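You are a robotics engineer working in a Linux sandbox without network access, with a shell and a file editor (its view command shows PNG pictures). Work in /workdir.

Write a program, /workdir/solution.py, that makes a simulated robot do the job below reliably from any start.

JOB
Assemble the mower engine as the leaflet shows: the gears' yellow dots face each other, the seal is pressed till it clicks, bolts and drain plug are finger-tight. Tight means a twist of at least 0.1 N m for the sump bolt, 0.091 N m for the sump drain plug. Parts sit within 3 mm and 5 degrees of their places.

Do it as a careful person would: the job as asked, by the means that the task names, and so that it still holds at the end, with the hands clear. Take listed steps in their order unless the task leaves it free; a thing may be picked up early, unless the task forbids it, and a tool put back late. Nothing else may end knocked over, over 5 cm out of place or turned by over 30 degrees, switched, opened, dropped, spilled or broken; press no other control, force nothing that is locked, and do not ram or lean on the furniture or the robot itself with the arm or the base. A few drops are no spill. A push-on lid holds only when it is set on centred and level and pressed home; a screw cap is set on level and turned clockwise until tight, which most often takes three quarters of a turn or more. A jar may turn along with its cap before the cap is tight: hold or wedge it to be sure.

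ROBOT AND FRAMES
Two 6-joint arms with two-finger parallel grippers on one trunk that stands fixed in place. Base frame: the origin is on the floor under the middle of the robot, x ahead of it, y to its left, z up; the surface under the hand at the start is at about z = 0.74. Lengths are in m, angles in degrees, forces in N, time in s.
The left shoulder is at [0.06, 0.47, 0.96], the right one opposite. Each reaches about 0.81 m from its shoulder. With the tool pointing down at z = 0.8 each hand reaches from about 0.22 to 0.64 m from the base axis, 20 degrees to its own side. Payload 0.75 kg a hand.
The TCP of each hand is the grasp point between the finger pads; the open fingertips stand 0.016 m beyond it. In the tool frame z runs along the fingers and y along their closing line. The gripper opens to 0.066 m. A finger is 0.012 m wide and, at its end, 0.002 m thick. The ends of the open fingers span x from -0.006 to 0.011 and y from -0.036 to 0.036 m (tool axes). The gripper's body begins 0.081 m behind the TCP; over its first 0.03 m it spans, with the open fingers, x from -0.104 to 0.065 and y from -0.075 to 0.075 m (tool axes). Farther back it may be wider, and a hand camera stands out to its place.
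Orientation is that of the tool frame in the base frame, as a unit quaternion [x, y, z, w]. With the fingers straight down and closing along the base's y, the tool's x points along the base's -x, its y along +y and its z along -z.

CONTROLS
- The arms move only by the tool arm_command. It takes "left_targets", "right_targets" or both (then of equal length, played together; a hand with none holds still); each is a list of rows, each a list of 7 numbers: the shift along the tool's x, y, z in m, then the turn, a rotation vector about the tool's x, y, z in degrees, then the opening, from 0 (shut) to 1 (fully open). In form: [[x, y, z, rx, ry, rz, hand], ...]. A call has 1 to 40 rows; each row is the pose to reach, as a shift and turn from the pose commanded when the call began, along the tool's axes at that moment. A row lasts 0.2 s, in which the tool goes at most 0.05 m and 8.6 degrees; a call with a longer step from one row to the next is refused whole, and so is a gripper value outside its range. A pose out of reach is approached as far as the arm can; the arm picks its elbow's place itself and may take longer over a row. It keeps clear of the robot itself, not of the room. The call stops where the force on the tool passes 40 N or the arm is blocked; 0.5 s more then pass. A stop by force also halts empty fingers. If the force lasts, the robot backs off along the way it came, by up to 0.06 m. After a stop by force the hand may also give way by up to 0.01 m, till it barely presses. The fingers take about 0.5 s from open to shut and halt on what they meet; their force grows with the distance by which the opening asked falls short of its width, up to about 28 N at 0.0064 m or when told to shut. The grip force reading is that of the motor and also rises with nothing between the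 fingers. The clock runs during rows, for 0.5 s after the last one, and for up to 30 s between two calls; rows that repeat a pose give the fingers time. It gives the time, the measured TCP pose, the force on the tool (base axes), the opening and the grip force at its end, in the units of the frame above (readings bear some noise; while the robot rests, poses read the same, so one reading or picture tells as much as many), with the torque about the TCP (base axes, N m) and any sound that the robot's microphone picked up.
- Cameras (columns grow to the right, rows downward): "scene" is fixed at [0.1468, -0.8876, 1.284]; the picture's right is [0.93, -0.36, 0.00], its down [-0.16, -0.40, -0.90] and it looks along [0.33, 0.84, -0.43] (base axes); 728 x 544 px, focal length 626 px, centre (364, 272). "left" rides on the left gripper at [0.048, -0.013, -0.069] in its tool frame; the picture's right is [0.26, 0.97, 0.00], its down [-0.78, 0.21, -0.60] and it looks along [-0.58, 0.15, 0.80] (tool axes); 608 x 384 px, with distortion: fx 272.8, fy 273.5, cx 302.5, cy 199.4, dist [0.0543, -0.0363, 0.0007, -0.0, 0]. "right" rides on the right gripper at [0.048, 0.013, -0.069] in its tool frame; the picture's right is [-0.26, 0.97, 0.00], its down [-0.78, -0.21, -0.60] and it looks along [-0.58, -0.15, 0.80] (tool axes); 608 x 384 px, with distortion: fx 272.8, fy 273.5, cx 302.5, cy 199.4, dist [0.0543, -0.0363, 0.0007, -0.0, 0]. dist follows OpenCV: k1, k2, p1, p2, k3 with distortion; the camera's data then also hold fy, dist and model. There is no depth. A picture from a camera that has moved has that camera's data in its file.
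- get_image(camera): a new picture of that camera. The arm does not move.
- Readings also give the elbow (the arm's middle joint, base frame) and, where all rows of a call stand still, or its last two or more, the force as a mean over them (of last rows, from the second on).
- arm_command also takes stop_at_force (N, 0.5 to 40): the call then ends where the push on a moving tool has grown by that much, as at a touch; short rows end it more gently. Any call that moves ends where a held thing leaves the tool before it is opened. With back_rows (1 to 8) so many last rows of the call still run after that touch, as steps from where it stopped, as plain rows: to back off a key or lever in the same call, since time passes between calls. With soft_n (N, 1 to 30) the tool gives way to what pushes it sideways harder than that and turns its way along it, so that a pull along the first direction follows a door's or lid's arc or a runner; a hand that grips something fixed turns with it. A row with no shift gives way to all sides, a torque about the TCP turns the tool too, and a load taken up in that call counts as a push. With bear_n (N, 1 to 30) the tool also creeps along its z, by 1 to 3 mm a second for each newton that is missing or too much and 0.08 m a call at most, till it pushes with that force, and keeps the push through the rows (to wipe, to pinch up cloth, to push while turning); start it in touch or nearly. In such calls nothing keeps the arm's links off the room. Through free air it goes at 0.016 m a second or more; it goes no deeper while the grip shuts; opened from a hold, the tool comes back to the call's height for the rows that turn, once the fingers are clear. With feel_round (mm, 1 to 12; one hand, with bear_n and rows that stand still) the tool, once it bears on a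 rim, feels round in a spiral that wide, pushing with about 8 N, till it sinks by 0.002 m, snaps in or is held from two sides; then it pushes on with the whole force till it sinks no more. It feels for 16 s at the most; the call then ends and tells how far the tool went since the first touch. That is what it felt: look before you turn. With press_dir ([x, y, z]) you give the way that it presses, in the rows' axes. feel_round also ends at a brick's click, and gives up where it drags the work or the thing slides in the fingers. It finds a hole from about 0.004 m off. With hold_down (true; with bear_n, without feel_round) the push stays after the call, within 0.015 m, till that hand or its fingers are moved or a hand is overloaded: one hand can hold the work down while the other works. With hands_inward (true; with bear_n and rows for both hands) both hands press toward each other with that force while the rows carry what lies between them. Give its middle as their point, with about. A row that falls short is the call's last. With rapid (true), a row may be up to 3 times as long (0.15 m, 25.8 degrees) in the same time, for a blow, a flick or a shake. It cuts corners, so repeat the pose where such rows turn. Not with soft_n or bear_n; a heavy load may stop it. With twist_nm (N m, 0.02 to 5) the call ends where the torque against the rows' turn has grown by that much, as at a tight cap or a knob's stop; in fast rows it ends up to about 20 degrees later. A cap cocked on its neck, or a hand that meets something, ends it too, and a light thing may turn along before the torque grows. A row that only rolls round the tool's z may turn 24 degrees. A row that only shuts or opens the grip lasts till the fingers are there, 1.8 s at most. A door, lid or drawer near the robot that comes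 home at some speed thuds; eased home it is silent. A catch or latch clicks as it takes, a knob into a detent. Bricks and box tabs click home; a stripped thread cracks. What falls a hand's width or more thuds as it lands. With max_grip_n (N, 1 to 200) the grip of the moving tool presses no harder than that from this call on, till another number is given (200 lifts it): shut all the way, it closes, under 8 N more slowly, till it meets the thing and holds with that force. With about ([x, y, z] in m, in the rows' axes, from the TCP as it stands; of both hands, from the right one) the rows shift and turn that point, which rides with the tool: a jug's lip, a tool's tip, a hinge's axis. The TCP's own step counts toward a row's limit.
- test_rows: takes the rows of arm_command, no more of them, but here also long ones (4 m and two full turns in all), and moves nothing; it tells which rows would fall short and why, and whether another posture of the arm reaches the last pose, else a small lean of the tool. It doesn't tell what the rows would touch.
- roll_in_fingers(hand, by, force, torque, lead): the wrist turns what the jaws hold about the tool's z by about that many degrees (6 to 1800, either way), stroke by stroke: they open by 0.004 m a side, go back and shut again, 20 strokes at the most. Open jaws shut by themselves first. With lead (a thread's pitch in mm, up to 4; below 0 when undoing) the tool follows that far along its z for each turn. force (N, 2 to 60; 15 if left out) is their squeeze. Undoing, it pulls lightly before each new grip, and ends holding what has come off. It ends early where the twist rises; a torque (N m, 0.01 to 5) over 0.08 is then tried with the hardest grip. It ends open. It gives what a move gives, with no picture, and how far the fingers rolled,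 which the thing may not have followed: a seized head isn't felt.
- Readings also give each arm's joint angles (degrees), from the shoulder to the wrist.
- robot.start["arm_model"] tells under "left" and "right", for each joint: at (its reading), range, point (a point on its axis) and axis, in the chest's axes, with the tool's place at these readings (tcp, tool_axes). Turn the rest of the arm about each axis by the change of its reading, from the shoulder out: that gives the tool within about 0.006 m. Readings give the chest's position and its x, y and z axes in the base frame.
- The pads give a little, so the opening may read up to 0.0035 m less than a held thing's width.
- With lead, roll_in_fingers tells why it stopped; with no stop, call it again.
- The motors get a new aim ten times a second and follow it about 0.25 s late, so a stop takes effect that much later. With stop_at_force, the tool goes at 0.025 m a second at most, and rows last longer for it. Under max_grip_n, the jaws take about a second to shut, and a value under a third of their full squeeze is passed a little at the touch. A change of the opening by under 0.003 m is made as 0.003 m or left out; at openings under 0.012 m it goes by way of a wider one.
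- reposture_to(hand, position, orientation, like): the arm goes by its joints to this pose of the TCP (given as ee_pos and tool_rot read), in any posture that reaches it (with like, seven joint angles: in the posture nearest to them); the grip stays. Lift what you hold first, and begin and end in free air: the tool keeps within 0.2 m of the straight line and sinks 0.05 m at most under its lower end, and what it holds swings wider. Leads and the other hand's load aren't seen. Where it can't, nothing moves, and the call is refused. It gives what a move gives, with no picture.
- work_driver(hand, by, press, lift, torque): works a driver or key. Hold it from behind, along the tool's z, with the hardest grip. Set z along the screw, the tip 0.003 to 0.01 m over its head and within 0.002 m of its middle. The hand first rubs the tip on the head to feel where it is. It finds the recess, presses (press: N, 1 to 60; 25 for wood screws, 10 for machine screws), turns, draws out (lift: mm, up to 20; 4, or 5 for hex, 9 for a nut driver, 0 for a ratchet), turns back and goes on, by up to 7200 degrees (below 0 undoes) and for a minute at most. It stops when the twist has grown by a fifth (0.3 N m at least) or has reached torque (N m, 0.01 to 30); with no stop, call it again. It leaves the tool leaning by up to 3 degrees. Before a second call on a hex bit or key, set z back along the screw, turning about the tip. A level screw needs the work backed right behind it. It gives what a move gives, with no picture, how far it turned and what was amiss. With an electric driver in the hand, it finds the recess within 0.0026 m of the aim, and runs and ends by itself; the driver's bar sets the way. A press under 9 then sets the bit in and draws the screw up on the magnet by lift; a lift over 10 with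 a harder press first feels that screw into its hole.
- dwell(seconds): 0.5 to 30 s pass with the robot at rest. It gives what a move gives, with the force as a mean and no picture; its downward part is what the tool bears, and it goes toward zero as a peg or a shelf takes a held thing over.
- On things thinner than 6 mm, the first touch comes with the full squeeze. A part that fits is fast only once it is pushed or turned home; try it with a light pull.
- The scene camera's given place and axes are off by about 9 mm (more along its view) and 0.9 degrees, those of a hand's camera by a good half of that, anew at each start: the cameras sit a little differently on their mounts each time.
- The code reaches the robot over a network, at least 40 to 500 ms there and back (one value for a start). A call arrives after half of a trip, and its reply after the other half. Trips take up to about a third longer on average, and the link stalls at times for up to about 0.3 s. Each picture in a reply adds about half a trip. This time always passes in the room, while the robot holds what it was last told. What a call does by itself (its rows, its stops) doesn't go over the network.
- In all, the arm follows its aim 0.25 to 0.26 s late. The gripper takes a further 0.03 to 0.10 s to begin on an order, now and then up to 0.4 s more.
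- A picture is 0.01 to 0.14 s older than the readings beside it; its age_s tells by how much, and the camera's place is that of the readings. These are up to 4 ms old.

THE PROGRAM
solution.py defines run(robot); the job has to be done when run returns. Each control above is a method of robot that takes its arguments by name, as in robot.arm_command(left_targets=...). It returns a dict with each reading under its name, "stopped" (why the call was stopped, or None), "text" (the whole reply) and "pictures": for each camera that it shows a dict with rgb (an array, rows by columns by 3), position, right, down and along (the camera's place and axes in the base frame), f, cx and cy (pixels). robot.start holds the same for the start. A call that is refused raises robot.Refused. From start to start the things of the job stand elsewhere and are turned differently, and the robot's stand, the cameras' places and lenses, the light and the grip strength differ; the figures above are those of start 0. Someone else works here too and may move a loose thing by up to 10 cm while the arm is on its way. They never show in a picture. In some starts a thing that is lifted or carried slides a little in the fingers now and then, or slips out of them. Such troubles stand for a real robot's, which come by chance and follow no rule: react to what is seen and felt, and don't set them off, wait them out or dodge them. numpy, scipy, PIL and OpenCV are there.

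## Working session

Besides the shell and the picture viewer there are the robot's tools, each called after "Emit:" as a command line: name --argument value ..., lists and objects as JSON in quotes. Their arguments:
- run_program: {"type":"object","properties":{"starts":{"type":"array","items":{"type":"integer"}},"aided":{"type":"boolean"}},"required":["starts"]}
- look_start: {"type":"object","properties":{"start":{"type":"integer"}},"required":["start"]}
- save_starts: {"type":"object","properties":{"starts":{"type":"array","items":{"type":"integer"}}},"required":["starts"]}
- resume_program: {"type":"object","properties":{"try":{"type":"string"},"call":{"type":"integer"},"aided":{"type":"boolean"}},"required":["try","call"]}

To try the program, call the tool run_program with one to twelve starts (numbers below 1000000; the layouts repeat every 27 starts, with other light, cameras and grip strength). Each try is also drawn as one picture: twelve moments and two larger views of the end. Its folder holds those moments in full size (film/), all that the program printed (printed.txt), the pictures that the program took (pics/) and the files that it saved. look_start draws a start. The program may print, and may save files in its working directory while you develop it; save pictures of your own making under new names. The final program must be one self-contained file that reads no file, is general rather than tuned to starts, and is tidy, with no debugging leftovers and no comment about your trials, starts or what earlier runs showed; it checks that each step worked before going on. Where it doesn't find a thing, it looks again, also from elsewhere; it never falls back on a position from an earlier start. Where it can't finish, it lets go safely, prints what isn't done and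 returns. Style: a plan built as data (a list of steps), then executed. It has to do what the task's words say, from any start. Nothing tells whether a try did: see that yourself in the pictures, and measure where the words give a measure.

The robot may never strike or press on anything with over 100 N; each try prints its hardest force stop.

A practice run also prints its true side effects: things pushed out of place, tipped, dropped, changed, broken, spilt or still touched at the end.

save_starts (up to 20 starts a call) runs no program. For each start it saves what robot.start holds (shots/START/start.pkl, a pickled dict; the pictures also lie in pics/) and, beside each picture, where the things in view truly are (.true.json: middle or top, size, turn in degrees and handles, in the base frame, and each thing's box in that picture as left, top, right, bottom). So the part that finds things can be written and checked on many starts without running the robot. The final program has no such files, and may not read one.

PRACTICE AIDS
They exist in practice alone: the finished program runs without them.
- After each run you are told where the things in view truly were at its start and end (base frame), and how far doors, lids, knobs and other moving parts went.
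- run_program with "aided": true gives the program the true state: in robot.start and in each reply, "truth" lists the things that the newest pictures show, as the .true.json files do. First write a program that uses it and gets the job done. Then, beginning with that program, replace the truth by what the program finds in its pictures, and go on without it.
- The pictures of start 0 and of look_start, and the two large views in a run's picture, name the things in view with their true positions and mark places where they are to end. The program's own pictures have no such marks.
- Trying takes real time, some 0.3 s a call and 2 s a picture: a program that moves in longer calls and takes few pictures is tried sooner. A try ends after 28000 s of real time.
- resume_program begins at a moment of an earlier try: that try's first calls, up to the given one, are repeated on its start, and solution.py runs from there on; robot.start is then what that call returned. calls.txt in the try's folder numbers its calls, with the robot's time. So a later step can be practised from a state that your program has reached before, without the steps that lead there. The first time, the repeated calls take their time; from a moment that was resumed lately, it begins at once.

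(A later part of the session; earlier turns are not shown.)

```bash
cd /workdir; cat dev/src/a_base.py dev/src/c_arm.py
```

```text
"""Assembles the bottom end of a mower engine as its leaflet shows.

The robot first calibrates both arms on the grain of the bench and maps the parts by fitting
edge models to its hand cameras' pictures. Then it works through PLAN. Each part is looked at
again before it is taken, measured in the fingers, set in and checked on its seat.

Lengths are in metres and angles in radians, but for the shapes, which are drawn in millimetres.
Poses are 4 x 4 matrices in the robot's base frame.
"""
import copy
import functools
import itertools
from collections import Counter, namedtuple

import cv2
import numpy as np
from scipy.spatial.transform import Rotation

MM = 1e-3
DEG = np.pi / 180
BENCH = 0.74
UP = np.array([0.0, 0.0, 1.0])


class Trouble(Exception):
    """A step did not go as it should."""


# ---------------------------------------------------------------------------- geometry

def rot_x(a):
    c, s = np.cos(a), np.sin(a)
    return np.array([[1, 0, 0], [0, c, -s], [0, s, c]])


def rot_y(a):
    c, s = np.cos(a), np.sin(a)
    return np.array([[c, 0, s], [0, 1, 0], [-s, 0, c]])


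def rot_z(a):
    c, s = np.cos(a), np.sin(a)
    return np.array([[c, -s, 0], [s, c, 0], [0, 0, 1]])


def rot(vector):
    return cv2.Rodrigues(np.asarray(vector, float))[0]


def rotvec(matrix):
    return Rotation.from_matrix(matrix).as_rotvec()


def pose(position=(0, 0, 0), rotation=None):
    T = np.eye(4)
    T[:3, 3] = position
    if rotation is not None:
        T[:3, :3] = rotation
    return T


def inverse(T):
    return pose(-T[:3, :3].T @ T[:3, 3], T[:3, :3].T)


def carry(T, points):
    return np.asarray(points) @ T[:3, :3].T + T[:3, 3]


def shifted(T, by):
    return pose(T[:3, 3] + by, T[:3, :3])


def nudged(T, step):
    """T moved by step[:3] and turned about its own origin by step[3:], in base axes."""
    return pose(T[:3, 3] + step[:3], rot(step[3:]) @ T[:3, :3])


def turned(T, rotation, point):
    """T turned about a point."""
    return pose(point + rotation @ (T[:3, 3] - point), rotation @ T[:3, :3])


def gap(A, B):
    """The nudge that takes A to B."""
    return np.r_[B[:3, 3] - A[:3, 3], rotvec(B[:3, :3] @ A[:3, :3].T)]


def norm(v):
    return np.linalg.norm(v, axis=-1)


def unit(v):
    return v / np.maximum(norm(v), 1e-12)[..., None]


def wrap(a, period=2 * np.pi):
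    return (a + period / 2) % period - period / 2


def bearing(v):
    return np.arctan2(v[1], v[0])


def level(a):
    return np.array([np.cos(a), np.sin(a), 0.0])


def lean(T):
    return np.arccos(np.clip(T[2, 2], -1, 1))


def righting(axis, to=UP):
    """The smallest rotation that takes axis to another direction."""
    normal = np.cross(axis, to)
    return rot(unit(normal) * np.arctan2(norm(normal), axis @ to))


def tool_axes(heading, pitch=0.0):
    """Fingers down, the camera facing along heading, the tips swung that way by pitch."""
    return rot_z(heading) @ rot_y(-pitch) @ np.diag([-1.0, 1.0, -1.0])


# ---------------------------------------------------------------------------- kinematics

class Chain:
    """The six joints of one arm: waist, shoulder, elbow, forearm roll, wrist, tool roll."""

    UPPER, BEND, FORE, HAND = np.hypot(0.3, 0.06), np.arctan2(0.06, 0.3), 0.3, 0.1997
    FLANGE = np.array([[0.0, 0, 1], [0, 1, 0], [-1, 0, 0]])
    LOW = np.array([-170, -95, 22, -150, 9, -168]) * DEG
    HIGH = np.array([170, 70, 165, 150, 120, 168]) * DEG

    def __init__(self, side, shoulder):
        self.side, self.shoulder = side, shoulder

    def links(self, q, longer=(0.0, 0.0)):
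        """The tool's pose, and each joint's axis and a point on it."""
        s = self.side
        waist = rot_z(s * q[0])
        elbow = self.shoulder + (waist @ rot_y(q[1] + self.BEND))[:, 2] * (self.UPPER + longer[0])
        fore = waist @ rot_y(q[1] + q[2] - np.pi / 2)
        wrist = elbow + fore[:, 0] * (self.FORE + longer[1])
        rolled = fore @ rot_x(s * q[3])
        hand = rolled @ rot_y(q[4]) @ rot_x(s * q[5])
        axes = np.array([s * UP, waist[:, 1], waist[:, 1], s * fore[:, 0], rolled[:, 1], s * hand[:, 0]])
        points = np.array([self.shoulder, self.shoulder, elbow, wrist, wrist, wrist])
        return pose(wrist + hand[:, 0] * self.HAND, hand @ self.FLANGE), axes, points

    def forward(self, q):
        return self.links(q)[0]

    def jacobian(self, q, point=None):
        T, axes, points = self.links(q)
        return np.vstack([np.cross(axes, (T[:3, 3] if point is None else point) - points).T, axes.T])

    def weight(self, q, burden=0.0):
        """The torque on each joint of the arm's own weight, and of so many kilograms in its fingers."""
        T, axes, points = self.links(q)
        torque = np.zeros(6)
        for mass, centre, joints in ((0.8, (points[1] + points[2]) / 2, 2), (0.6, (points[2] + points[3]) / 2, 3),
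                                     (0.7, carry(T, [-0.01, 0, -0.12]), 6), (burden, carry(T, [0, 0, 0.01]), 6)):
            arm = centre - points
            torque[:joints] += (9.81 * mass * (axes[:, 1] * arm[:, 0] - axes[:, 0] * arm[:, 1]))[:joints]
        return torque

    def strain(self, q, T, burden):
        """The weight's torque on the shoulder, for stacks of joint angles with their poses."""
        elbow = self.UPPER * np.sin(q[..., 1] + self.BEND)
        wrist = elbow + self.FORE * np.sin(q[..., 1] + q[..., 2])
        offset = T[..., :2, 3] - self.shoulder[:2]
        tool = offset[..., 0] * np.cos(q[..., 0]) + offset[..., 1] * np.sin(self.side * q[..., 0])
        return 9.81 * (0.7 * elbow + 0.72 * wrist + (0.28 + burden) * tool)

    def backward(self, T):
        """The joint angles for a pose or a stack of poses, elbow up; not numbers out of reach."""
        w = T[..., :3, 3] - T[..., :3, 2] * self.HAND - self.shoulder
        d = np.where((norm(w) > 0.1) & (norm(w) < self.UPPER + self.FORE), norm(w), np.nan)
        heading = np.arctan2(w[..., 1], w[..., 0])
        at_shoulder = np.arccos((self.UPPER ** 2 + d * d - self.FORE ** 2) / (2 * self.UPPER * d))
        at_elbow = np.arccos((self.UPPER ** 2 + self.FORE ** 2 - d * d) / (2 * self.UPPER * self.FORE))
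        shoulder = np.arctan2(norm(w[..., :2]), w[..., 2]) - at_shoulder - self.BEND
        elbow = np.pi - at_elbow + self.BEND
        c, s, dip = np.cos(heading), np.sin(heading), shoulder + elbow - np.pi / 2
        fore = np.stack([c * np.cos(dip), s * np.cos(dip), -np.sin(dip), -s, c, 0 * c,
                         c * np.sin(dip), s * np.sin(dip), np.cos(dip)], -1).reshape(*d.shape, 3, 3)
        M = fore @ T[..., :3, :3] @ self.FLANGE.T
        return np.stack([self.side * heading, shoulder, elbow, self.side * np.arctan2(M[..., 1, 0], -M[..., 2, 0]),
                         np.arccos(np.clip(M[..., 0, 0], -1, 1)), self.side * np.arctan2(M[..., 0, 1], M[..., 0, 2])], -1)

    def leeway(self, q):
        """How far the joint nearest to the end of its range is from it."""
        return np.nan_to_num(np.minimum(q - self.LOW, self.HIGH - q).min(-1), nan=-1.0)

    def from_reply(self, reply, hand):
        """Joint angles that fit all of a reply's rounded readings best."""
        q = np.array(reply[hand + '_joint angles'])[[0, 1, 3, 4, 5, 6]] * DEG
        read = pose(reply[hand + '_ee_pos'], Rotation.from_quat(reply[hand + '_tool_rot']).as_matrix())
        T, _, points = self.links(q)
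        at_elbow = self.jacobian(q, points[2])[:3] * [1, 1, 0, 0, 0, 0]
        scale = np.repeat([1e4, 8e2], 3)
        A = np.vstack([self.jacobian(q) * scale[:, None], at_elbow * 1e4, np.eye(6) * 1.6e3])
        b = np.r_[gap(T, read) * scale, (reply[hand + '_elbow'] - points[2]) * 1e4, np.zeros(6)]
        return q + np.linalg.lstsq(A, b, rcond=None)[0]




# ---------------------------------------------------------------------------- arms

OPEN, SHOULDER = 66 * MM, np.eye(6)[1]
FINGER = np.array([(9.0, 0, 15.2), (-0.3, 0, 14.9), (-1.7, 0, 13.2), (8.8, 2.1, 14.2), (-1.2, 2.1, 13.6),
                   (-22.8, 5.9, -45.5), (20, 5, -40), (20.6, 27.7, -44.4), (-14, 24, -45),
                   (-26, 8, -60), (14, 8, -60), (15, 30, -60), (-18, 30, -60)]) * MM


def finger_corners(width):
    """The corners of the two fingers in the tool's frame."""
    return [(FINGER + [0, width / 2, 0]) * [1, side, 1] for side in (1, -1)]


def eased(count):
    return [t * t * (3 - 2 * t) for t in np.arange(1, count + 1) / count]


class Arm:
    """One arm with its camera. Its poses are true ones, by way of the calibrated errors."""

    # joint zeros, camera's place and turn, give under weight, base's place and lean, link lengths
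    SPREAD = np.r_[np.array([0.7, 0.7, 0.7, 4, 3, 2]) * DEG, [5 * MM] * 3, np.array([0.5, 0.5, 0.1]) * DEG,
                   np.array([0.1, 0.15, 0.1]) * DEG, [2 * MM] * 3, [0.3 * DEG] * 2, [1 * MM] * 2]
    # how far a joint trails its aim, how much it gives to a N m, and how its resting place scatters
    PLAY = np.array([0.15, 0.75, 0.38, 0.15, 0.17, 0.15]) * DEG
    GIVE = np.array([0, 0.195, 0.08, 0.5, 0.5, 0]) * DEG
    SPRING = np.array([1.3, 0.26, 0.14, 3, 0.8, 3]) * DEG
    SCATTER = np.array([0.06, 0.1, 0.11, 0.08, 0.13, 0.1]) * DEG
    # the torque (N m) against which the shoulder still rises freely
    STRENGTH = 9.35

    def __init__(self, robot, hand):
        self.robot, self.hand = robot, hand
        self.side = -1 if hand == 'left' else 1
        self.chain = Chain(self.side, np.array([0.06, -0.47 * self.side, 0.96]))
        self.errors, self.tips, self.wood, self.heard = np.zeros(len(self.SPREAD)), np.eye(4), None, ''
        self.read(robot.start)
        self.mount = inverse(self.chain.forward(self.q)) @ View(robot.start['pictures'][hand]).T
        self.aim, self.sure, self.opening, self.burden = self.q.copy(), False, OPEN, 0.0
        self.leads = np.array([-self.PLAY, self.PLAY])

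    def read(self, reply):
        self.q = self.chain.from_reply(reply, self.hand)
        self.width = reply[self.hand + '_gripper_width']
        self.force = np.array(reply[self.hand + '_contact_force'])
        self.heard += str(reply.get('heard') or '')
        return reply

    def hand_pose(self, q, e):
        bent = q + e[:6] + np.r_[0, e[12:14], 0, e[14], 0] * self.chain.weight(q)
        T = turned(self.chain.links(bent, e[20:22])[0], rot([e[18], e[19], 0]), self.chain.shoulder)
        return shifted(T, e[15:18])

    def camera_pose(self, q, errors=None):
        e = self.errors if errors is None else errors
        return self.hand_pose(q, e) @ nudged(self.mount, e[6:12])

    def tool_pose(self, q):
        return self.hand_pose(q, self.errors) @ self.tips

    @property
    def tool(self):
        return self.tool_pose(self.q)

    @property
    def strained(self):
        return self.chain.strain(self.q, self.tool, self.burden) > self.STRENGTH

    def joints_for(self, T):
        """The readings at which the tool truly has this pose; None out of reach."""
        q = self.rough_joints(T)
        if self.chain.leeway(q) < -5 * DEG:
            return None
        for _ in range(3):
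            q = q + np.linalg.solve(self.chain.jacobian(q + self.errors[:6]), gap(self.tool_pose(q), T))
        return q if self.chain.leeway(q) > 0 and norm(gap(self.tool_pose(q), T)) < 1e-4 else None

    def rough_joints(self, T):
        moved = T.copy()
        moved[..., :3, 3] -= self.errors[15:18] + T[..., :3, 2] * self.tips[2, 3]
        return self.chain.backward(moved) - self.errors[:6]

    def sag(self, q):
        """The joints give twice as much to a load as to the weight that their motors know of."""
        return -self.GIVE * self.chain.weight(q, 2 * self.burden)

    def rows_between(self, a, b):
        way = gap(self.chain.forward(a), self.chain.forward(b))
        rolls_only = np.abs(a - b)[:5].max() < 1e-9
        return max(norm(way[:3]) / 0.042, norm(way[3:]) / ((18 if rolls_only else 7.5) * DEG), 1e-6)

    def bridged(self, aims):
        """These aims, with more between those that are too far apart for one row."""
        return [q for a, b in zip([self.aim, *aims], aims) for q in np.linspace(a, b, int(self.rows_between(a, b) / 1.1) + 2)[1:]]

    def send(self, aims, opening=None, **options):
        """Plays joint aims as rows; says whether all of them ran."""
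        aims, opening = self.bridged(aims), self.opening if opening is None else opening
        for first in range(0, len(aims), 40):
            back = inverse(self.chain.forward(self.aim))
            steps = [back @ self.chain.forward(q) for q in aims[first:first + 40]]
            rows = [[*map(float, T[:3, 3]), *map(float, rotvec(T[:3, :3]) / DEG), float(np.clip(opening / OPEN, 0, 1))]
                    for T in steps]
            self.reply = self.read(self.robot.arm_command(**{self.hand + '_targets': rows}, **options))
            self.aim, self.opening = aims[first:first + 40][-1], opening
            trace(self)  #dev
            if self.reply['stopped'] or 'out of reach' in self.reply['text']:
                self.aim, self.sure = self.q + self.sag(self.q), False
                return False
        return True

    def resume(self):
        """Makes the commanded pose known again after a stop."""
        if not self.sure:
            self.aim = self.q + self.sag(self.q)
            T = self.chain.forward(self.aim)
            try:
                self.read(self.robot.reposture_to(hand=self.hand, position=T[:3, 3].tolist(),
                                                  orientation=Rotation.from_matrix(T[:3, :3]).as_quat().tolist()))
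                self.sure = True
            except self.robot.Refused:
                pass

    def follow(self, path, extra=0.0, free=True, **options):
        """Leads the joints through these readings, each by as much as its friction asks."""
        self.resume()
        steps = np.diff([self.q, *path], axis=0)
        travel = np.abs(steps).sum(0)
        lead, aims = self.leads.mean(0), []
        for q, step in zip(path, steps):
            lead = np.where((travel > 0.04 * DEG) & (step != 0), np.where(step > 0, self.leads[1], self.leads[0]), lead)
            aims.append(q + self.sag(q) + lead + extra)
        ran = self.send(aims, **options)
        if ran and free:
            short = np.clip(path[-1] - self.q, -0.5 * DEG, 0.5 * DEG) * (travel > 1.5 * DEG)
            self.leads += short * (0.15 * (self.leads == lead) + 0.1)
        return ran

    def paced(self, way, pace):
        """Rows along a close-set way of readings, with a gentle start and end."""
        rows = np.cumsum([0, *map(self.rows_between, way, way[1:])])
        count = int(rows[-1] / pace) + 4
        speeds = np.minimum(np.minimum(np.arange(count), np.arange(count)[::-1]) + 0.7, 3)
        return list(np.array([np.interp(np.cumsum(speeds) / speeds.sum() * rows[-1], rows, joint) for joint in np.transpose(way)]).T)

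    def ladder(self, q):
        """Readings from these straight up, or up by the shoulder where the arm cannot."""
        rungs = [q]
        while len(rungs) < 15:
            higher = self.joints_for(shifted(self.tool_pose(rungs[-1]), UP * 15 * MM))
            steady = higher is not None and np.abs(higher - rungs[-1]).max() < 12 * DEG
            rungs.append(higher if steady else rungs[-1] - SHOULDER * 1.5 * DEG)
        return rungs

    def readings(self, poses):
        path = [self.joints_for(T) for T in poses]
        if any(q is None for q in path):
            raise Trouble('the %s arm does not reach' % self.hand)
        return path

    def glide(self, T, speed=0.06, free=True):
        """Goes in a straight line to this pose."""
        self.resume()
        start = self.tool
        way = gap(start, T)
        rows = int(max(norm(way[:3]), norm(way[3:]) * 0.2) / speed / 0.2) + 2
        return self.follow(self.readings([nudged(start, way * t) for t in eased(rows)]), free=free)

    def settle(self, T, point, slack, patience):
        """Trims the pose till it is within slack of T, as seen at a point, by the joints that do it best.

        The rows of slack weigh a nudge. As the joints come to rest by chance, the slack grows with the tries.
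        """
        in_tool, extra = carry(inverse(T), point), np.zeros(6)
        for attempt in range(4 * patience):
            here = self.tool @ pose(in_tool)
            miss = slack @ gap(here, T @ pose(in_tool))
            if norm(miss) < 1 + (attempt / patience) ** 2:
                return
            J = slack @ self.chain.jacobian(self.q + self.errors[:6], here[:3, 3])
            options, stiff = [], self.chain.strain(self.q, here, self.burden) > self.STRENGTH + 0.4
            for chosen in np.array(list(itertools.product((0, 1), repeat=6)))[1:]:
                A = J * chosen
                step = np.linalg.solve(A.T @ A + np.eye(6) / (10 * DEG) ** 2, A.T @ miss)
                if step[1] >= 0 or not stiff:
                    options.append((norm(miss - A @ step) ** 2 + ((A * self.SCATTER) ** 2).sum(), step))
            goal = self.q + min(options, key=lambda option: option[0])[1]
            if not self.follow([goal], extra):
                break
            extra = 0.8 * extra + 0.35 * np.clip(goal - self.q, -0.4 * DEG, 0.4 * DEG)
        raise Trouble('the %s arm is held up' % self.hand)

    def arc(self, q, point):
        """The nudge of a point of the tool, and the joints' turn, as the shoulder alone lifts it by a metre."""
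        nudge = self.chain.jacobian(q + self.errors[:6], point)[:, 1]
        return nudge / nudge[2], SHOULDER / nudge[2]

    def poise(self, T, point, slack, height=3 * MM):
        """Settles just above a pose, on the arc along which the shoulder alone takes a point of the tool down to it."""
        q, = self.readings([T])
        nudge, turn = self.arc(q, point)
        above, upward = self.tool_pose(q + turn * height), np.eye(6)[2]
        self.glide(above, 0.03)
        self.settle(above, point + nudge[:3] * height, slack @ (np.eye(6) - np.outer(nudge - upward, upward)), 10)

    def dip(self, depth):
        """Goes down by the shoulder alone, which strays least."""
        turn = self.arc(self.q, self.tool[:3, 3])[1]
        self.follow([self.q - turn * depth * t for t in eased(6)], free=False)

    def bear(self, T, force, rows=4):
        """Leans on what the tool touches at this pose with a straight force."""
        self.resume()
        q, = self.readings([T])
        torque = self.chain.jacobian(q + self.errors[:6])[:3].T @ force
        aim = q + self.sag(q) + self.SPRING * torque + self.PLAY * np.tanh(self.SPRING * torque / self.PLAY)
        return self.send([self.aim + (aim - self.aim) * t for t in eased(rows)] + [aim])

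    def shove(self, T, most):
        """Leans on what lies under the tool, harder whenever it sinks no more, till the tool is down at this pose."""
        for force in np.linspace(8, most, max(int((most - 3.5) // 4.5) + 1, 0)):
            before = np.inf
            while 0 < (height := self.tool[2, 3] - T[2, 3]) < before - 0.5 * MM:
                ran, before = self.bear(shifted(T, UP * height), -UP * force), height
                note('bear', force, gap(T, self.tool) / SCALE, self.force)  #dev
                if not ran:
                    return

    def relax(self):
        self.bear(self.tool, np.zeros(3), 3)

    def haul(self, T):
        """Lifts a heavy load to the height of this pose and draws it in till the shoulder has strength to spare.

        Far out the shoulder only creeps, so the elbow does the lifting.
        """
        across = np.cross(UP, unit((T[:3, 3] - self.chain.shoulder) * [1, 1, 0]))
        kept, free = np.vstack([np.r_[across, 0, 0, 0], np.eye(6)[2:]]), [0, 2, 3, 4, 5]
        for _ in range(250):
            below = T[2, 3] - self.tool[2, 3]
            if not self.strained and below < 12 * MM:
                return
            for rise in (30 * MM, 10 * MM, 0, -10 * MM):
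                q, goal = self.q.copy(), shifted(T, UP * min(rise - below, 0))
                for _ in range(3):
                    q[free] += np.linalg.solve((kept @ self.chain.jacobian(q))[:, free], kept @ gap(self.tool_pose(q), goal))
                if self.chain.leeway(q) > -3 * DEG:
                    break
            aim = q + self.sag(q) - SHOULDER * 2.3 * DEG
            if not self.send([self.aim + (aim - self.aim) * t for t in eased(6)] + [aim] * 24):
                break
            note('haul', self.q / DEG, self.tool[2, 3] - T[2, 3], float(self.chain.strain(self.q, self.tool, self.burden)))  #dev
        raise Trouble('the %s arm cannot lift its load' % self.hand)

    def grip(self, opening):
        self.send([self.aim] * 3, opening)

    def roll(self, angle, opening, **options):
        """Sets the fingers, then rolls them clockwise; says whether they got all the way."""
        return self.send([self.aim] * 2 + [self.aim + np.eye(6)[5] * self.side * angle], opening, **options)

    def look(self):
        view = View(self.robot.get_image(camera=self.hand)['pictures'][self.hand])
        seen = self.chain.backward(view.T @ inverse(self.mount))
        if np.abs(seen - self.q).max() > 0.06 * DEG:
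            self.q = seen
        view.arm, view.q, view.width = self, self.q.copy(), self.width
        return self.place(view)

    def place(self, view):
        view.tool, view.T = self.tool_pose(view.q), self.camera_pose(view.q)
        view.hide([carry(view.tool, corners) for corners in finger_corners(view.width)])
        return view
```

```bash
cd /workdir; sed -n 1,330p dev/src/j_shop.py
```

```text
# ---------------------------------------------------------------------------- the work

PAD, TIP = np.array([4, 0, 13]) * MM, np.array([4, 0, 15]) * MM
SEEN, PLAIN, FLUSH = 0.62, 0.85, 2 * MM


def slacks(sideways, height, tilt, spin):
    """Weights for a nudge, from how much is allowed in mm and degrees."""
    return np.diag(1 / np.r_[np.array([sideways, sideways, height]) * MM, np.array([tilt, tilt, spin]) * DEG])


class Load:
    """A thing in the fingers."""

    def __init__(self, arm, thing, hold, grip):
        self.arm, self.thing, self.hold, self.origin = arm, thing, hold, thing.T
        self.score = self.usual = 1.2
        inside = inverse(arm.tool) @ thing.T
        pinched = carry(inside, carry(grip, PAD))
        if not hold.roll:
            inside = turned(inside, righting(inside[:3, 2], unit(inside[:3, 2] * [1, 0, 1])), pinched)
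        if thing.kind in THREADED:
            inside = spun(inside, wrap(bearing(inside[1, :2]) - 90 * DEG, 60 * DEG))
        self.inside = shifted(inside, [0, -pinched[1], 0])

    @property
    def T(self):
        return self.arm.tool @ self.inside

    @property
    def grip(self):
        return inverse(self.inside)

    @property
    def lost(self):
        return self.score < 0.5 or self.arm.width < (0.75 * self.hold.width - 1.5) * MM

    def tool_for(self, T):
        return T @ self.grip

    def measure(self, others):
        """Looks how the thing lies in the fingers now, where it may have slid or swung."""
        view = self.arm.look()
        axes, pinch, own = view.tool[:3, :3], carry(view.tool, PAD), self.T[:3, 2]

        def merit(fit):
            """The farther off a fit is, the better it has to be."""
            moved = norm(self.thing.at(fit[1]).points(50) - self.thing.at(self.T).points(50)).mean()
            return fit[0] - min(moved / (16 * MM), 0.27)

        def drawn(T):
            thing, lever = self.thing.at(T), T[:3, 3] - pinch
            likely = np.vstack([freedom((0.7, 0.3, 0.7), (2 if thing.kind == 'gasket' else 0.5, 2, 0), axes, lever),
                                np.r_[np.cross(own, lever), own] * DEG])
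            thing.T = refine(T, sightings(thing, [view], others, 8 * MM), likely, (5, 3, 2, 1.5, 1.5))
            return rate(thing, sightings(thing, [view], others), others), thing.T

        score, T = drawn(self.T)
        if score < 0.93 * self.usual:
            sights = sightings(self.thing.at(self.T), [view], others, 25 * MM)
            swings = [axes[:, 1] * a for a in range(-32, 33, 4)]
            if self.thing.kind == 'gasket':
                swings += [axis * a for axis in (own, axes[:, 0]) for a in range(-12, 13, 2)]
            slides = np.array([np.r_[axes @ [x, 0, z], 0, 0, 0] for x in range(-9, 10) for z in range(-10, 11)]) * MM
            guesses = [search([turned(self.T, rot(swing * DEG), pinch)], sights, slides, 1.5 * MM) for swing in swings]
            fits = [drawn(drawn(guess)[1]) for guess, _ in sorted(guesses, key=lambda guess: -guess[1])[:5]]
            other = max(fits, key=lambda fit: fit[0])  #dev
            note('slid?', score, other[0], gap(self.inside, inverse(view.tool) @ other[1]) / SCALE) if other[0] > score + 0.1 else 0  #dev
            score, T = max([(score, T), *fits], key=merit)
        note('measure', self.thing.kind, gap(self.inside, inverse(view.tool) @ T) / SCALE, score, self.arm.width / MM, view=view, things=[self.thing.at(T), self.thing.at(self.T)])  #dev
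        self.score, self.usual = score, max(score, self.usual)
        if score > 0.5:
            self.inside = inverse(view.tool) @ T

    def check(self, others):
        self.measure(others)
        if self.lost:
            raise Trouble('the %s is not in the fingers' % self.thing.kind)


class Shop:
    """The two arms and what is known of the things on the bench."""

    def __init__(self, robot):
        self.robot = robot
        self.arms = [Arm(robot, hand) for hand in ('left', 'right')]
        self.things, self.mounted, self.bench, self.surveys = [], [], None, 0
        self.busy, self.load = None, None

    @property
    def loose(self):
        return [thing for thing in self.things if thing.kind not in FIXTURES and thing not in self.mounted]

    def others(self, without):
        return [thing for thing in self.things if thing is not without]

    def relief(self, without=None):
        return Relief(self.others(without))

    def place_of(self, step, height):
        for thing in self.things:
            if thing.kind == 'crankcase':
                return thing.T @ pose(np.r_[step.at, height] * MM, rot_z(step.turn))
        raise Trouble('the crankcase is not to be seen')

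    # ------------------------------------------------------------------------ getting about

    def move(self, arm, goal, opening=None):
        """Brings an arm to these readings by a way that is clear of everything, and sets the fingers once it is up."""
        load, opening = self.load if self.load and self.load.arm is arm else None, arm.opening if opening is None else opening
        relief, points = self.relief(load and load.thing), hand_points(max(arm.width, opening))
        if load:
            points = np.vstack([points, load.thing.at(load.inside).points(400)])

        def room(way):
            return relief.room(np.array([arm.tool_pose(q) for q in way]), points, 0.6, 12 * MM)

        def across(i, j, arch):
            t = np.linspace(0, 1, int(np.abs((up[i] - down[j]) * [3, 3, 2, 1, 1, 0.7]).sum() / (5 * DEG)) + 3)[:, None]
            return up[i] + (down[j] - up[i]) * t - np.sin(np.pi * t) * SHOULDER * arch * 5 * DEG

        if arm is not self.busy:
            # A stop of the other arm may have reset this one's commanded pose.
            self.busy, arm.sure = arm, False
        arm.resume()
        if load and arm.strained:
            self.draw_in()
        up, down = arm.ladder(arm.q), arm.ladder(goal)
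        rungs = [range(room(ladder).argmax(), len(ladder), 2) for ladder in (up, down)]
        best = -1.0, None
        for choice in sorted(itertools.product(*rungs, (0, 1, 2, 4)), key=lambda c: c[0] + c[1] + 2.5 * c[2]):
            best = max(best, (room(across(*choice)).min(), choice))
            if best[0] > 11 * MM:
                break
        note('move', arm.hand, best) if best[0] < 11 * MM else 0  #dev
        if best[0] < 2 * MM:
            raise Trouble('there is no clear way for the %s arm' % arm.hand)
        i, j, _ = best[1]
        rising, over, sinking = (arm.paced(way, pace) if len(way) > 1 else []
                                 for way, pace in ((up[:i + 1], 0.55), (across(*best[1]), 1.0), (down[j::-1], 0.55)))
        onward = over + sinking + [goal]
        for path, fingers in [(rising, arm.opening), (onward, opening)] if rising and opening > arm.opening else [(rising + onward, opening)]:
            if not arm.follow(path, opening=fingers):
                raise Trouble('the %s arm was stopped on its way' % arm.hand)

    def draw_in(self):
        """Hauls the load toward the shoulder, high enough to pass over what is in the way."""
        arm, relief = self.load.arm, self.relief(self.load.thing)
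        inward, points = unit((arm.chain.shoulder - arm.tool[:3, 3]) * [1, 1, 0]), self.load.thing.at(self.load.inside).points()
        for rise in np.arange(30, 150, 10) * MM:
            way = np.array([shifted(arm.tool, UP * rise + inward * step * MM) for step in range(-10, 120, 10)])
            if relief.room(way, points, 0.6, 12 * MM).min() > 11 * MM:
                break
        arm.haul(shifted(arm.tool, UP * rise))

    def travel(self, arm, T, opening=None):
        """Brings a tool to a pose, with the other arm out of the way."""
        goal = arm.joints_for(T)
        if goal is None:
            raise Trouble('the %s arm does not reach' % arm.hand)
        self.park([other for other in self.arms if other is not arm])
        self.move(arm, goal, opening)

    def stand_over(self, point, tip, opening, rise, without=None, swing=0.0, shunned=()):
        """Brings a point of a hand over a point, as upright as it reaches; returns the arm and its pose down there."""
        relief, options = self.relief(without), []
        for arm in self.arms:
            outward = bearing(point - arm.chain.shoulder)
            for slant, turn in [(0, turn) for turn in range(-150, 151, 15)] + [(slant, 0) for slant in range(2, 31, 2)]:
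                tool = pose(point, tool_axes(outward + turn * DEG, slant * DEG)) @ pose(-tip)
                sweep = np.array([spun(tool, angle) for angle in (-swing, 0, swing)])
                cost = awkwardness(arm, sweep, rise, relief, opening).max() + slant / 4 + abs(turn) / 90
                cost += sum(12 * np.exp(-norm(carry(tool, arm.mount[:3, 3]) - view.eye) / (60 * MM)) for view in shunned)
                options.append((cost + 0.5 * (arm is not self.busy), arm, tool))
        cost, arm, tool = cheapest(options)
        note('stand', arm.hand, cost, float(np.arccos(-tool[2, 2]) / DEG))  #dev
        if not np.isfinite(cost):
            raise Trouble('no hand reaches the engine')
        self.travel(arm, shifted(tool, UP * rise), opening)
        return arm, tool

    def park(self, arms):
        for arm in sorted(arms, key=lambda arm: -arm.side * arm.tool[1, 3]):
            if np.abs(arm.q - station(arm, *PARK))[:5].max() > 5 * DEG:
                self.move(arm, station(arm, *PARK))

    # ------------------------------------------------------------------------ looking

    def survey(self):
        """Pictures of the whole bench from both hands, each time from other places."""
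        aside = np.array([3, 0, 0, 0, 0, 12]) * DEG * (0, 1, -1, 2, -2)[self.surveys % 5]
        views, self.surveys = [], self.surveys + 1
        self.park(self.arms)
        for arm in self.arms:
            for place in SURVEY:
                self.move(arm, np.clip(station(arm, *place) + aside, Chain.LOW, Chain.HIGH), OPEN)
                views.append(arm.look())
            self.park([arm])
        return views

    def get_ready(self):
        views = self.survey()
        if calibrate(self.arms, views) > 0.5 * MM:
            views += self.survey()
            calibrate(self.arms, views)
        for arm in self.arms:
            find_fingertips(arm, views)
        self.things, self.bench = find_all(views, EVERYTHING, [])
        keep(self, views)  #dev

    def take_stock(self):
        """Looks the bench over again, and seeks the things that are not where they were."""
        views = self.survey()
        for thing in self.loose:
            seen = fit(thing, views, self.things)
            note('stock', thing.kind, thing.middle, seen.score) if seen.score < 0.9 else 0  #dev
            if seen.score > 0.8:
                thing.T = seen.T
            else:
                self.things.remove(thing)
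        missing = Counter(EVERYTHING) - Counter(thing.kind for thing in self.things)
        found = find_all(views, list(missing.elements()), self.things, self.bench)[0]
        note('found', *[(t.kind, t.middle / MM, float(lean(t.T) / DEG), t.score) for t in found])  #dev
        self.things += found
        keep(self, views)  #dev

    def recognise(self, arm, thing):
        """Looks whether a thing is still about where it was, and notes more exactly where."""
        view = arm.look()
        seen = fit(thing, [view], self.things, 3 * MM, respin=False)
        if seen.score < 0.85:
            other = fit(thing, [view], self.things, 12 * MM)
            seen = other if other.score > seen.score + 0.1 else seen
        note('recognise', thing.kind, gap(thing.T, seen.T) / SCALE, seen.score, view=view, things=[seen])  #dev
        if seen.score < SEEN:
            raise Trouble('the %s is not where it was' % thing.kind)
        thing.T = seen.T

    def gauge(self, step, thing):
        """Looks how high a part stands over its seat; from elsewhere too, if that is not plain to see."""
        seat, others, views = self.place_of(step, step.seat), self.others(thing), []
        there = thing.at(spun(seat, bearing((inverse(seat) @ thing.T)[:, 0])))
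        ahead = np.array([-0.6, 0, 0.8]) * max(65 * MM, 1.3 * thing.radius)
        for attempt in range(3):
            if attempt or step.kind in BROAD:
                self.stand_over(there.middle, ahead, OPEN, 0.0, shunned=views)
            views.append(self.busy.look())
            seen = fit_on_axis(there, views, others, max(step.release - step.seat, 24) * MM)
            proud = (carry(seen.T, feet(step.kind))[:, 2] - seat[2, 3]).max()
            note('gauge', thing.kind, gap(seat, seen.T) / SCALE, proud / MM, seen.score, view=views[-1], things=[seen])  #dev
            if seen.score > PLAIN and (attempt or not FLUSH < proud < 2 * FLUSH):
                break
        if seen.score < (0.8 if step.kind in BROAD else SEEN):
            self.mounted.remove(thing)
            raise Trouble('the %s does not show in its place' % step.kind)
        thing.T = seen.T
        return proud

    # ------------------------------------------------------------------------ handling

    def close_on(self, thing, pick):
        """From right above, goes down to a thing and grips it."""
        arm, tool = pick.arm, thing.T @ pick.grip
        near = shifted(tool, UP * np.clip(thing.points()[:, 2].max() - carry(tool, PAD)[2] + 5 * MM, 8 * MM, 22 * MM))
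        arm.glide(near)
        arm.settle(near, carry(near, PAD), slacks(1, 1.5, 1.5, 1.5), 5)
        if pick.hold.floor < 0:
            # A thin thing may need the fingertips right on the bench, but they must not drag there.
            arm.poise(tool, carry(tool, PAD), slacks(0.8, 1.2, 1, 1))
            arm.dip(arm.tool[2, 3] - tool[2, 3] + 0.7 * MM)
            note('touch', gap(arm.tool, tool) / SCALE, arm.force)  #dev
            arm.relax()
        else:
            arm.glide(tool, 0.03)
            arm.settle(tool, carry(tool, PAD), slacks(1, 0.7, 1.5, 1.5), 6)
        note('at grip', gap(arm.tool, tool) / SCALE)  #dev
        self.recognise(arm, thing)
        if norm(carry(thing.T @ pick.grip, PAD) - carry(tool, PAD)) > 4 * MM:
            raise Trouble('the %s has moved under the fingers' % thing.kind)
        arm.grip(GENTLE.get(thing.kind, 0.0))
        arm.burden = BURDENS.get(thing.kind, 0.0)
        self.load = Load(arm, thing, pick.hold, squared(pick.grip, pick.hold))
        note('shut', arm.width / MM, arm.reply[arm.hand + '_finger_force'], gap(inverse(pick.grip), self.load.inside) / SCALE)  #dev

    def take(self, thing, pick):
        arm, relief = pick.arm, self.relief(thing)
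        widths = np.minimum(pick.hold.across * MM + np.array([12, 9, 6]) * MM, OPEN)
        _, opening = cheapest((awkwardness(arm, thing.T @ pick.grip[None], HOVER, relief, w)[0] - w / (8 * MM), w) for w in widths)
        self.travel(arm, shifted(thing.T @ pick.grip, UP * HOVER), opening)
        self.recognise(arm, thing)
        self.close_on(thing, pick)
        if arm.strained:
            self.draw_in()
        else:
            arm.glide(shifted(arm.tool, UP * HOVER))
        self.load.check(self.others(thing))

    def let_go(self, rise):
        load, arm = self.load, self.load.arm
        arm.relax()
        load.thing.T, self.load, arm.burden = load.T, None, 0.0
        arm.grip(min(max(load.hold.across * MM, arm.width) + 5 * MM, OPEN))
        arm.glide(shifted(arm.tool, UP * rise))

    def put_down(self, T):
        load, arm = self.load, self.load.arm
        self.travel(arm, shifted(load.tool_for(T), UP * HOVER))
        load.measure(self.others(load.thing))
        arm.glide(shifted(load.tool_for(T), UP * 6 * MM))
        arm.settle(shifted(load.tool_for(T), UP * 6 * MM), T[:3, 3], slacks(1.5, 2, 1, 3), 3)
        arm.glide(shifted(load.tool_for(T), UP * -1 * MM), 0.02, free=False)
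        note('down', gap(load.T, T) / SCALE)  #dev
        self.let_go(HOVER)
        load.thing.T = pose([*load.thing.T[:2, 3], T[2, 3]], T[:3, :3])

    def lay_aside(self):
        """Sets the load down on a free place, or else where it came from."""
        load = self.load
        routes = Routes(self, next(step for step in PLAN if step.kind == load.thing.kind), load.thing)
        spot = None if load.thing.kind in BROAD else routes.stopover(load.arm, load.grip, load.hold)[1]
        self.put_down(load.origin if spot is None else spot)

    def uncover(self, thing):
        """Lays aside what lies on a thing."""
        for other in self.loose:
            resting = other.at(shifted(other.T, -UP * 2 * MM))
            if other.middle[2] > thing.middle[2] + MM and overlap(thing, [resting]) > 0.1:
                self.take(other, Routes(self, next(step for step in PLAN if step.kind == other.kind), other).easiest())
```

```bash
cd /workdir; sed -n 330,600p dev/src/j_shop.py
```

```text
                self.take(other, Routes(self, next(step for step in PLAN if step.kind == other.kind), other).easiest())
                self.lay_aside()
                self.recognise(self.busy, other)

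    def bring(self, routes, detour):
        """Carries the load over its place and returns its pose for letting go; or sets it down for a better grip."""
        load, arm = self.load, self.load.arm
        for _ in range(4):
            grip = load.grip
            cost, goal = routes.seating(arm, grip, load.hold)
            onward, spot = routes.stopover(arm, grip, load.hold) if cost > routes.least + detour else (np.inf, None)
            if onward + detour < cost:
                self.put_down(spot)
                return self.recognise(arm, load.thing)
            if not np.isfinite(cost):
                break
            self.travel(arm, shifted(load.tool_for(goal), UP * routes.rise))
            load.check(self.others(load.thing))
            if norm(gap(grip, load.grip)[3:]) < 3 * DEG:
                return goal
        raise Trouble('the %s lies badly in the fingers' % load.thing.kind)

    def fetch(self, step):
        """Brings a part for this step over its place; returns its pose for letting go."""
        parts = [thing for thing in self.loose if thing.kind == step.kind]
        if not parts:
            raise Trouble('the %s is not to be seen' % step.kind)
        for thing in parts:
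            self.uncover(thing)
        for detour in DETOUR * np.array([1, 4, 8, 100]):
            options = [Routes(self, step, thing) for thing in parts]
            pick, routes = min(((routes.best_pick(detour), routes) for routes in options), key=lambda option: option[0].cost)
            note('pick', step.kind, pick.arm.hand, pick.cost, pick.hold, float(np.arccos(-(routes.thing.T @ pick.grip)[2, 2]) / DEG))  #dev
            if not np.isfinite(pick.cost):
                break
            self.take(routes.thing, pick)
            goal, parts = self.bring(routes, detour), [routes.thing]
            if goal is not None:
                return goal
        raise Trouble('no hand can bring the %s to its place' % step.kind)

    # ------------------------------------------------------------------------ fitting

    def mount(self, step):
        goal = self.fetch(step)
        Insertion(self, step, goal).run()
        self.mounted.append(self.load.thing)
        self.let_go(max(HOVER, clearance(step, step.release)))

    def screw(self, step, thing, proud):
        """Turns a hexagon clockwise, stroke by stroke, till the wrist twice in a row feels it tight."""
        hold, seat, tip = HOLDS[step.kind][0], self.place_of(step, step.seat), np.array([0, 0, 11 * MM])
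        opening = (hold.across + 7) * MM
        arm, home = self.stand_over(carry(seat, UP * (hold.floor + 5.5) * MM), tip, opening, HOVER + proud, thing, 60 * DEG)
        stroke = (120 if home[2, 2] < -np.cos(7 * DEG) else 60) * DEG
        arm.glide(spun(shifted(home, UP * (proud + 14 * MM)), -stroke / 2))
        tight = 0
        for count in range(int(10 * 360 * DEG / stroke)):
            tool = spun(shifted(home, UP * max(proud - THREAD * count * stroke / (360 * DEG), 0)), -stroke / 2)
            if count == 0 or not arm.sure:
                arm.glide(tool, 0.03)
            arm.settle(tool, carry(tool, tip), slacks(1.6, 1.5, 4, 4), 3)
            before = arm.q[5]  #dev
            tight = 0 if arm.roll(stroke, 0.0, twist_nm=0.15) else tight + 1
            gripped = 0.75 * hold.width < arm.width / MM < hold.across + 1
            note('stroke', count, (arm.q[5] - before) / DEG, arm.width / MM, gap(arm.tool, tool)[:3] / MM, arm.force) if tight or not gripped or count % 8 == 0 else 0  #dev
            if tight:
                arm.grip(opening)
            else:
                arm.roll(-stroke, opening)
            if tight == 2 or not gripped:
                break
        arm.glide(shifted(home, UP * HOVER))
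        if tight < 2 or not gripped:
            raise Trouble('the %s does not get tight' % step.kind)

    def touch(self, point, proud, opening, rise, thing):
        """Sets the fingertips on a thing that is so much higher than a point; returns the arm and its pose at the point."""
        arm, tool = self.stand_over(point, TIP, opening, rise, thing)
        # Of slanting fingertips only one corner bears.
        tool = tool @ pose([-5 * MM * np.tanh(np.arccos(min(-tool[2, 2], 1)) / (3 * DEG)), 0, 0])
        arm.settle(shifted(tool, UP * rise), point + UP * rise, slacks(1, 2, 1, 3), 4)
        arm.poise(shifted(tool, UP * proud), point + UP * proud, slacks(0.7, 1.5, 1, 3), 6 * MM)
        arm.dip(arm.tool[2, 3] - tool[2, 3] - proud + 2 * MM)
        note('touched', gap(tool, arm.tool) / SCALE, arm.force)  #dev
        return arm, tool

    def press(self, step, thing, proud):
        """Presses a part home with the fingertips."""
        top = carry(self.place_of(step, step.seat), UP * thing.shape.high[2])
        rise = max(HOVER, proud + 14 * MM, clearance(step, step.seat + thing.shape.high[2] / MM))
        arm, home = self.touch(top, max(proud, 0), PRESSING[step.kind] * MM, rise, thing)
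        arm.shove(shifted(home, -UP * 3 * MM), 26 if step.finish else 14)
        note('pressed', gap(home, arm.tool) / SCALE, arm.force)  #dev
        arm.relax()
        arm.glide(shifted(home, UP * rise))

    def coax(self, step, thing, proud):
        """Slides the gasket about under a fingertip, till an eye that rests on its dowel drops over it."""
        eyes, pins = (carry(T, feet(step.kind)) for T in (thing.T, self.place_of(step, step.seat)))
        k = max((0, 1), key=lambda k: (eyes[k, 2] > pins[k, 2] + proud / 2, -norm((eyes[k] - pins[k])[:2])))
        arm, tool = self.touch(eyes[k] + unit(eyes[1 - k] - eyes[k]) * 8.5 * MM + UP * thing.shape.high[2], 0.0, 0.0, HOVER, thing)
        way = (pins[k] - eyes[k]) * [1, 1, 0] - UP * 4 * MM
        ring = [way + level(turn) * min(0.6 + turn / 5, 2.5) * MM for turn in np.arange(0, 15, 0.6)]
        arm.follow(arm.readings([shifted(tool, by) for by in [way * t - UP * 4 * MM * (1 - t) for t in eased(8)] + ring]), free=False)
        note('coaxed', k, way / MM, gap(tool, arm.tool) / SCALE, arm.force)  #dev
        arm.glide(shifted(tool, way + UP * HOVER))

    def secure(self, step, thing):
        """Finishes a part that has been set in; says whether it is home, or has to be set in anew."""
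        flush = FLUSH * (1.75 if step.kind in (*THREADED, 'gasket') else 1.25)
        proud, remedy = self.gauge(step, thing), step.finish or REMEDIES.get(step.kind)
        for count in range(5 if step.kind == 'gasket' else 2):
            if remedy and (proud > flush or (step.finish and not count)):
                getattr(self, remedy)(step, thing, proud)
                proud = self.gauge(step, thing)
        seat = self.place_of(step, step.seat)
        spin = bearing((inverse(seat) @ thing.T)[:, 0])
        if proud < flush and (abs(spin) < 3 * DEG or step.kind not in KEYED):
            thing.T = spun(seat, spin)
            return True
        if step.finish:
            raise Trouble('the %s does not go home' % step.kind)
        return False

    # ------------------------------------------------------------------------ the job

    def free_hands(self):
        """Sets down what a hand may still hold."""
        if self.load:
            self.load.measure(self.others(self.load.thing))
            if self.load.arm.width > 2 * MM and not (self.load.lost and self.load.thing.kind in GENTLE):
                self.lay_aside()
        self.load = None
        for arm in self.arms:
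            arm.burden = 0.0

    def carry_out(self, number, step):
        troubled = False
        for _ in range(ATTEMPTS):
            try:
                self.free_hands()
                if len(self.mounted) == number:
                    if troubled:
                        self.take_stock()
                    self.mount(step)
                if self.secure(step, self.mounted[number]):
                    return
                note('AGAIN')  #dev
                self.mounted.pop()
                troubled = False
            except Trouble as trouble:
                note('TROUBLE', trouble)  #dev
                print('Trouble: %s.' % trouble)
                troubled = True
        raise Trouble('the %s could not be fitted' % step.kind)


class Insertion:
    """Leads the load down its axis to the pose for letting go."""

    def __init__(self, shop, step, goal):
        self.load, self.arm, self.others = shop.load, shop.load.arm, shop.others(shop.load.thing)
        self.step, self.goal, self.feet = step, goal, feet(step.kind)
        self.slack = slacks(0.5, 1.2, *((0.5, 0.25) if step.kind in BROAD else (1, 1 if step.kind in KEYED else 4)))

    def part_at(self, height):
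        return shifted(self.goal, UP * (height - self.step.release) * MM)

    def tool_at(self, height):
        return self.load.tool_for(self.part_at(height))

    @property
    def height(self):
        return (carry(self.load.T, self.feet)[:, 2].max() - self.goal[2, 3]) / MM + self.step.release

    @property
    def astray(self):
        return norm((carry(self.load.T, self.feet) - carry(self.goal, self.feet))[:, :2]).max() > 3 * MM

    def lower(self, mouth, aside):
        """Aims at a mouth, or so much beside it, and dips the part in."""
        part = shifted(self.part_at(mouth), aside)
        self.arm.poise(self.load.tool_for(part), carry(part, self.feet.mean(0)), self.slack)
        note('over mouth', gap(self.load.T, part) / SCALE)  #dev
        self.arm.dip((self.height - max(mouth - 8, self.step.release - 2.5)) * MM)
        note('dipped', self.height - mouth, gap(self.load.T, self.part_at(self.height)) / SCALE, self.arm.force)  #dev

    def enters(self, mouth, attempt):
        """Tries a mouth, each time a little elsewhere; says whether the part is in it."""
        arm, step = self.arm, self.step
        if attempt:
            arm.glide(shifted(arm.tool, UP * max(mouth + 4 - self.height, 1) * MM), 0.03)
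        self.lower(mouth, level(attempt * 137.5 * DEG) * np.sqrt(max(attempt - 1, 0)) * 0.6 * MM)
        inside = max(mouth - 4, step.release + 2)
        arm.shove(self.tool_at(inside - 0.5), min(step.force, 14 + 6 * attempt))
        self.load.measure(self.others)
        return self.height < inside and not self.astray and (step.kind != 'plug' or self.caught())

    def caught(self):
        """The plug has nothing to guide it, so it gets its first turn here; then it has to withstand a light pull."""
        arm, part = self.arm, self.part_at(self.height - 2.5)
        arm.follow(arm.readings([self.load.tool_for(spun(part, -FIRST_TURN * t)) for t in eased(10)]), free=False)
        before = self.height
        arm.glide(shifted(arm.tool, UP * 6 * MM), 0.02, free=False)
        note('pulled', self.height - before, self.arm.force)  #dev
        return self.height < before + 2

    def run(self):
        arm, step = self.arm, self.step
        if step.kind == 'gasket':
            # It would buckle if it were pushed or pulled on its dowels in the grip.
            arm.glide(self.tool_at(step.mouths[0] + 8))
            self.load.check(self.others)
            return self.lower(step.mouths[0], 0)
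        for mouth in step.mouths:
            if not any(self.enters(mouth, attempt) or self.load.lost for attempt in range(8)):
                raise Trouble('the %s does not go in' % step.kind)
            if self.load.lost:
                return
        if self.height > step.release + 1.5 and step.kind != 'plug':
            arm.glide(self.tool_at(step.release - 3 * (step.release == step.seat)), 0.03, free=False)
            if step.release > CRANK_STEP:
                arm.settle(self.tool_at(step.release), self.goal[:3, 3], self.slack, 4)
            arm.shove(self.tool_at(step.release + 1.5), step.force)
        if step.kind == 'dowel':
            # It keeps the lean that it is left with.
            arm.settle(self.tool_at(self.height), carry(self.tool_at(self.height), PAD), slacks(0.6, 3, 3, 5), 4)
        note('seated', self.height - step.release, gap(self.load.T, self.part_at(self.height)) / SCALE, arm.force)  #dev


def run(robot):
    shop, done = Shop(robot), 0
    try:
        shop.get_ready()
        for number, step in enumerate(PLAN):
            shop.carry_out(number, step)
            done += 1
    except (Trouble, robot.Refused) as trouble:
        print('Stopped, as %s. Not done: %s.' % (trouble, ', '.join(step.kind for step in PLAN[done:])))
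    for tidy in (shop.free_hands, lambda: shop.park(shop.arms)):
        try:
            tidy()
        except (Trouble, robot.Refused) as trouble:
            print('The hands may not be clear, as %s.' % trouble)
```

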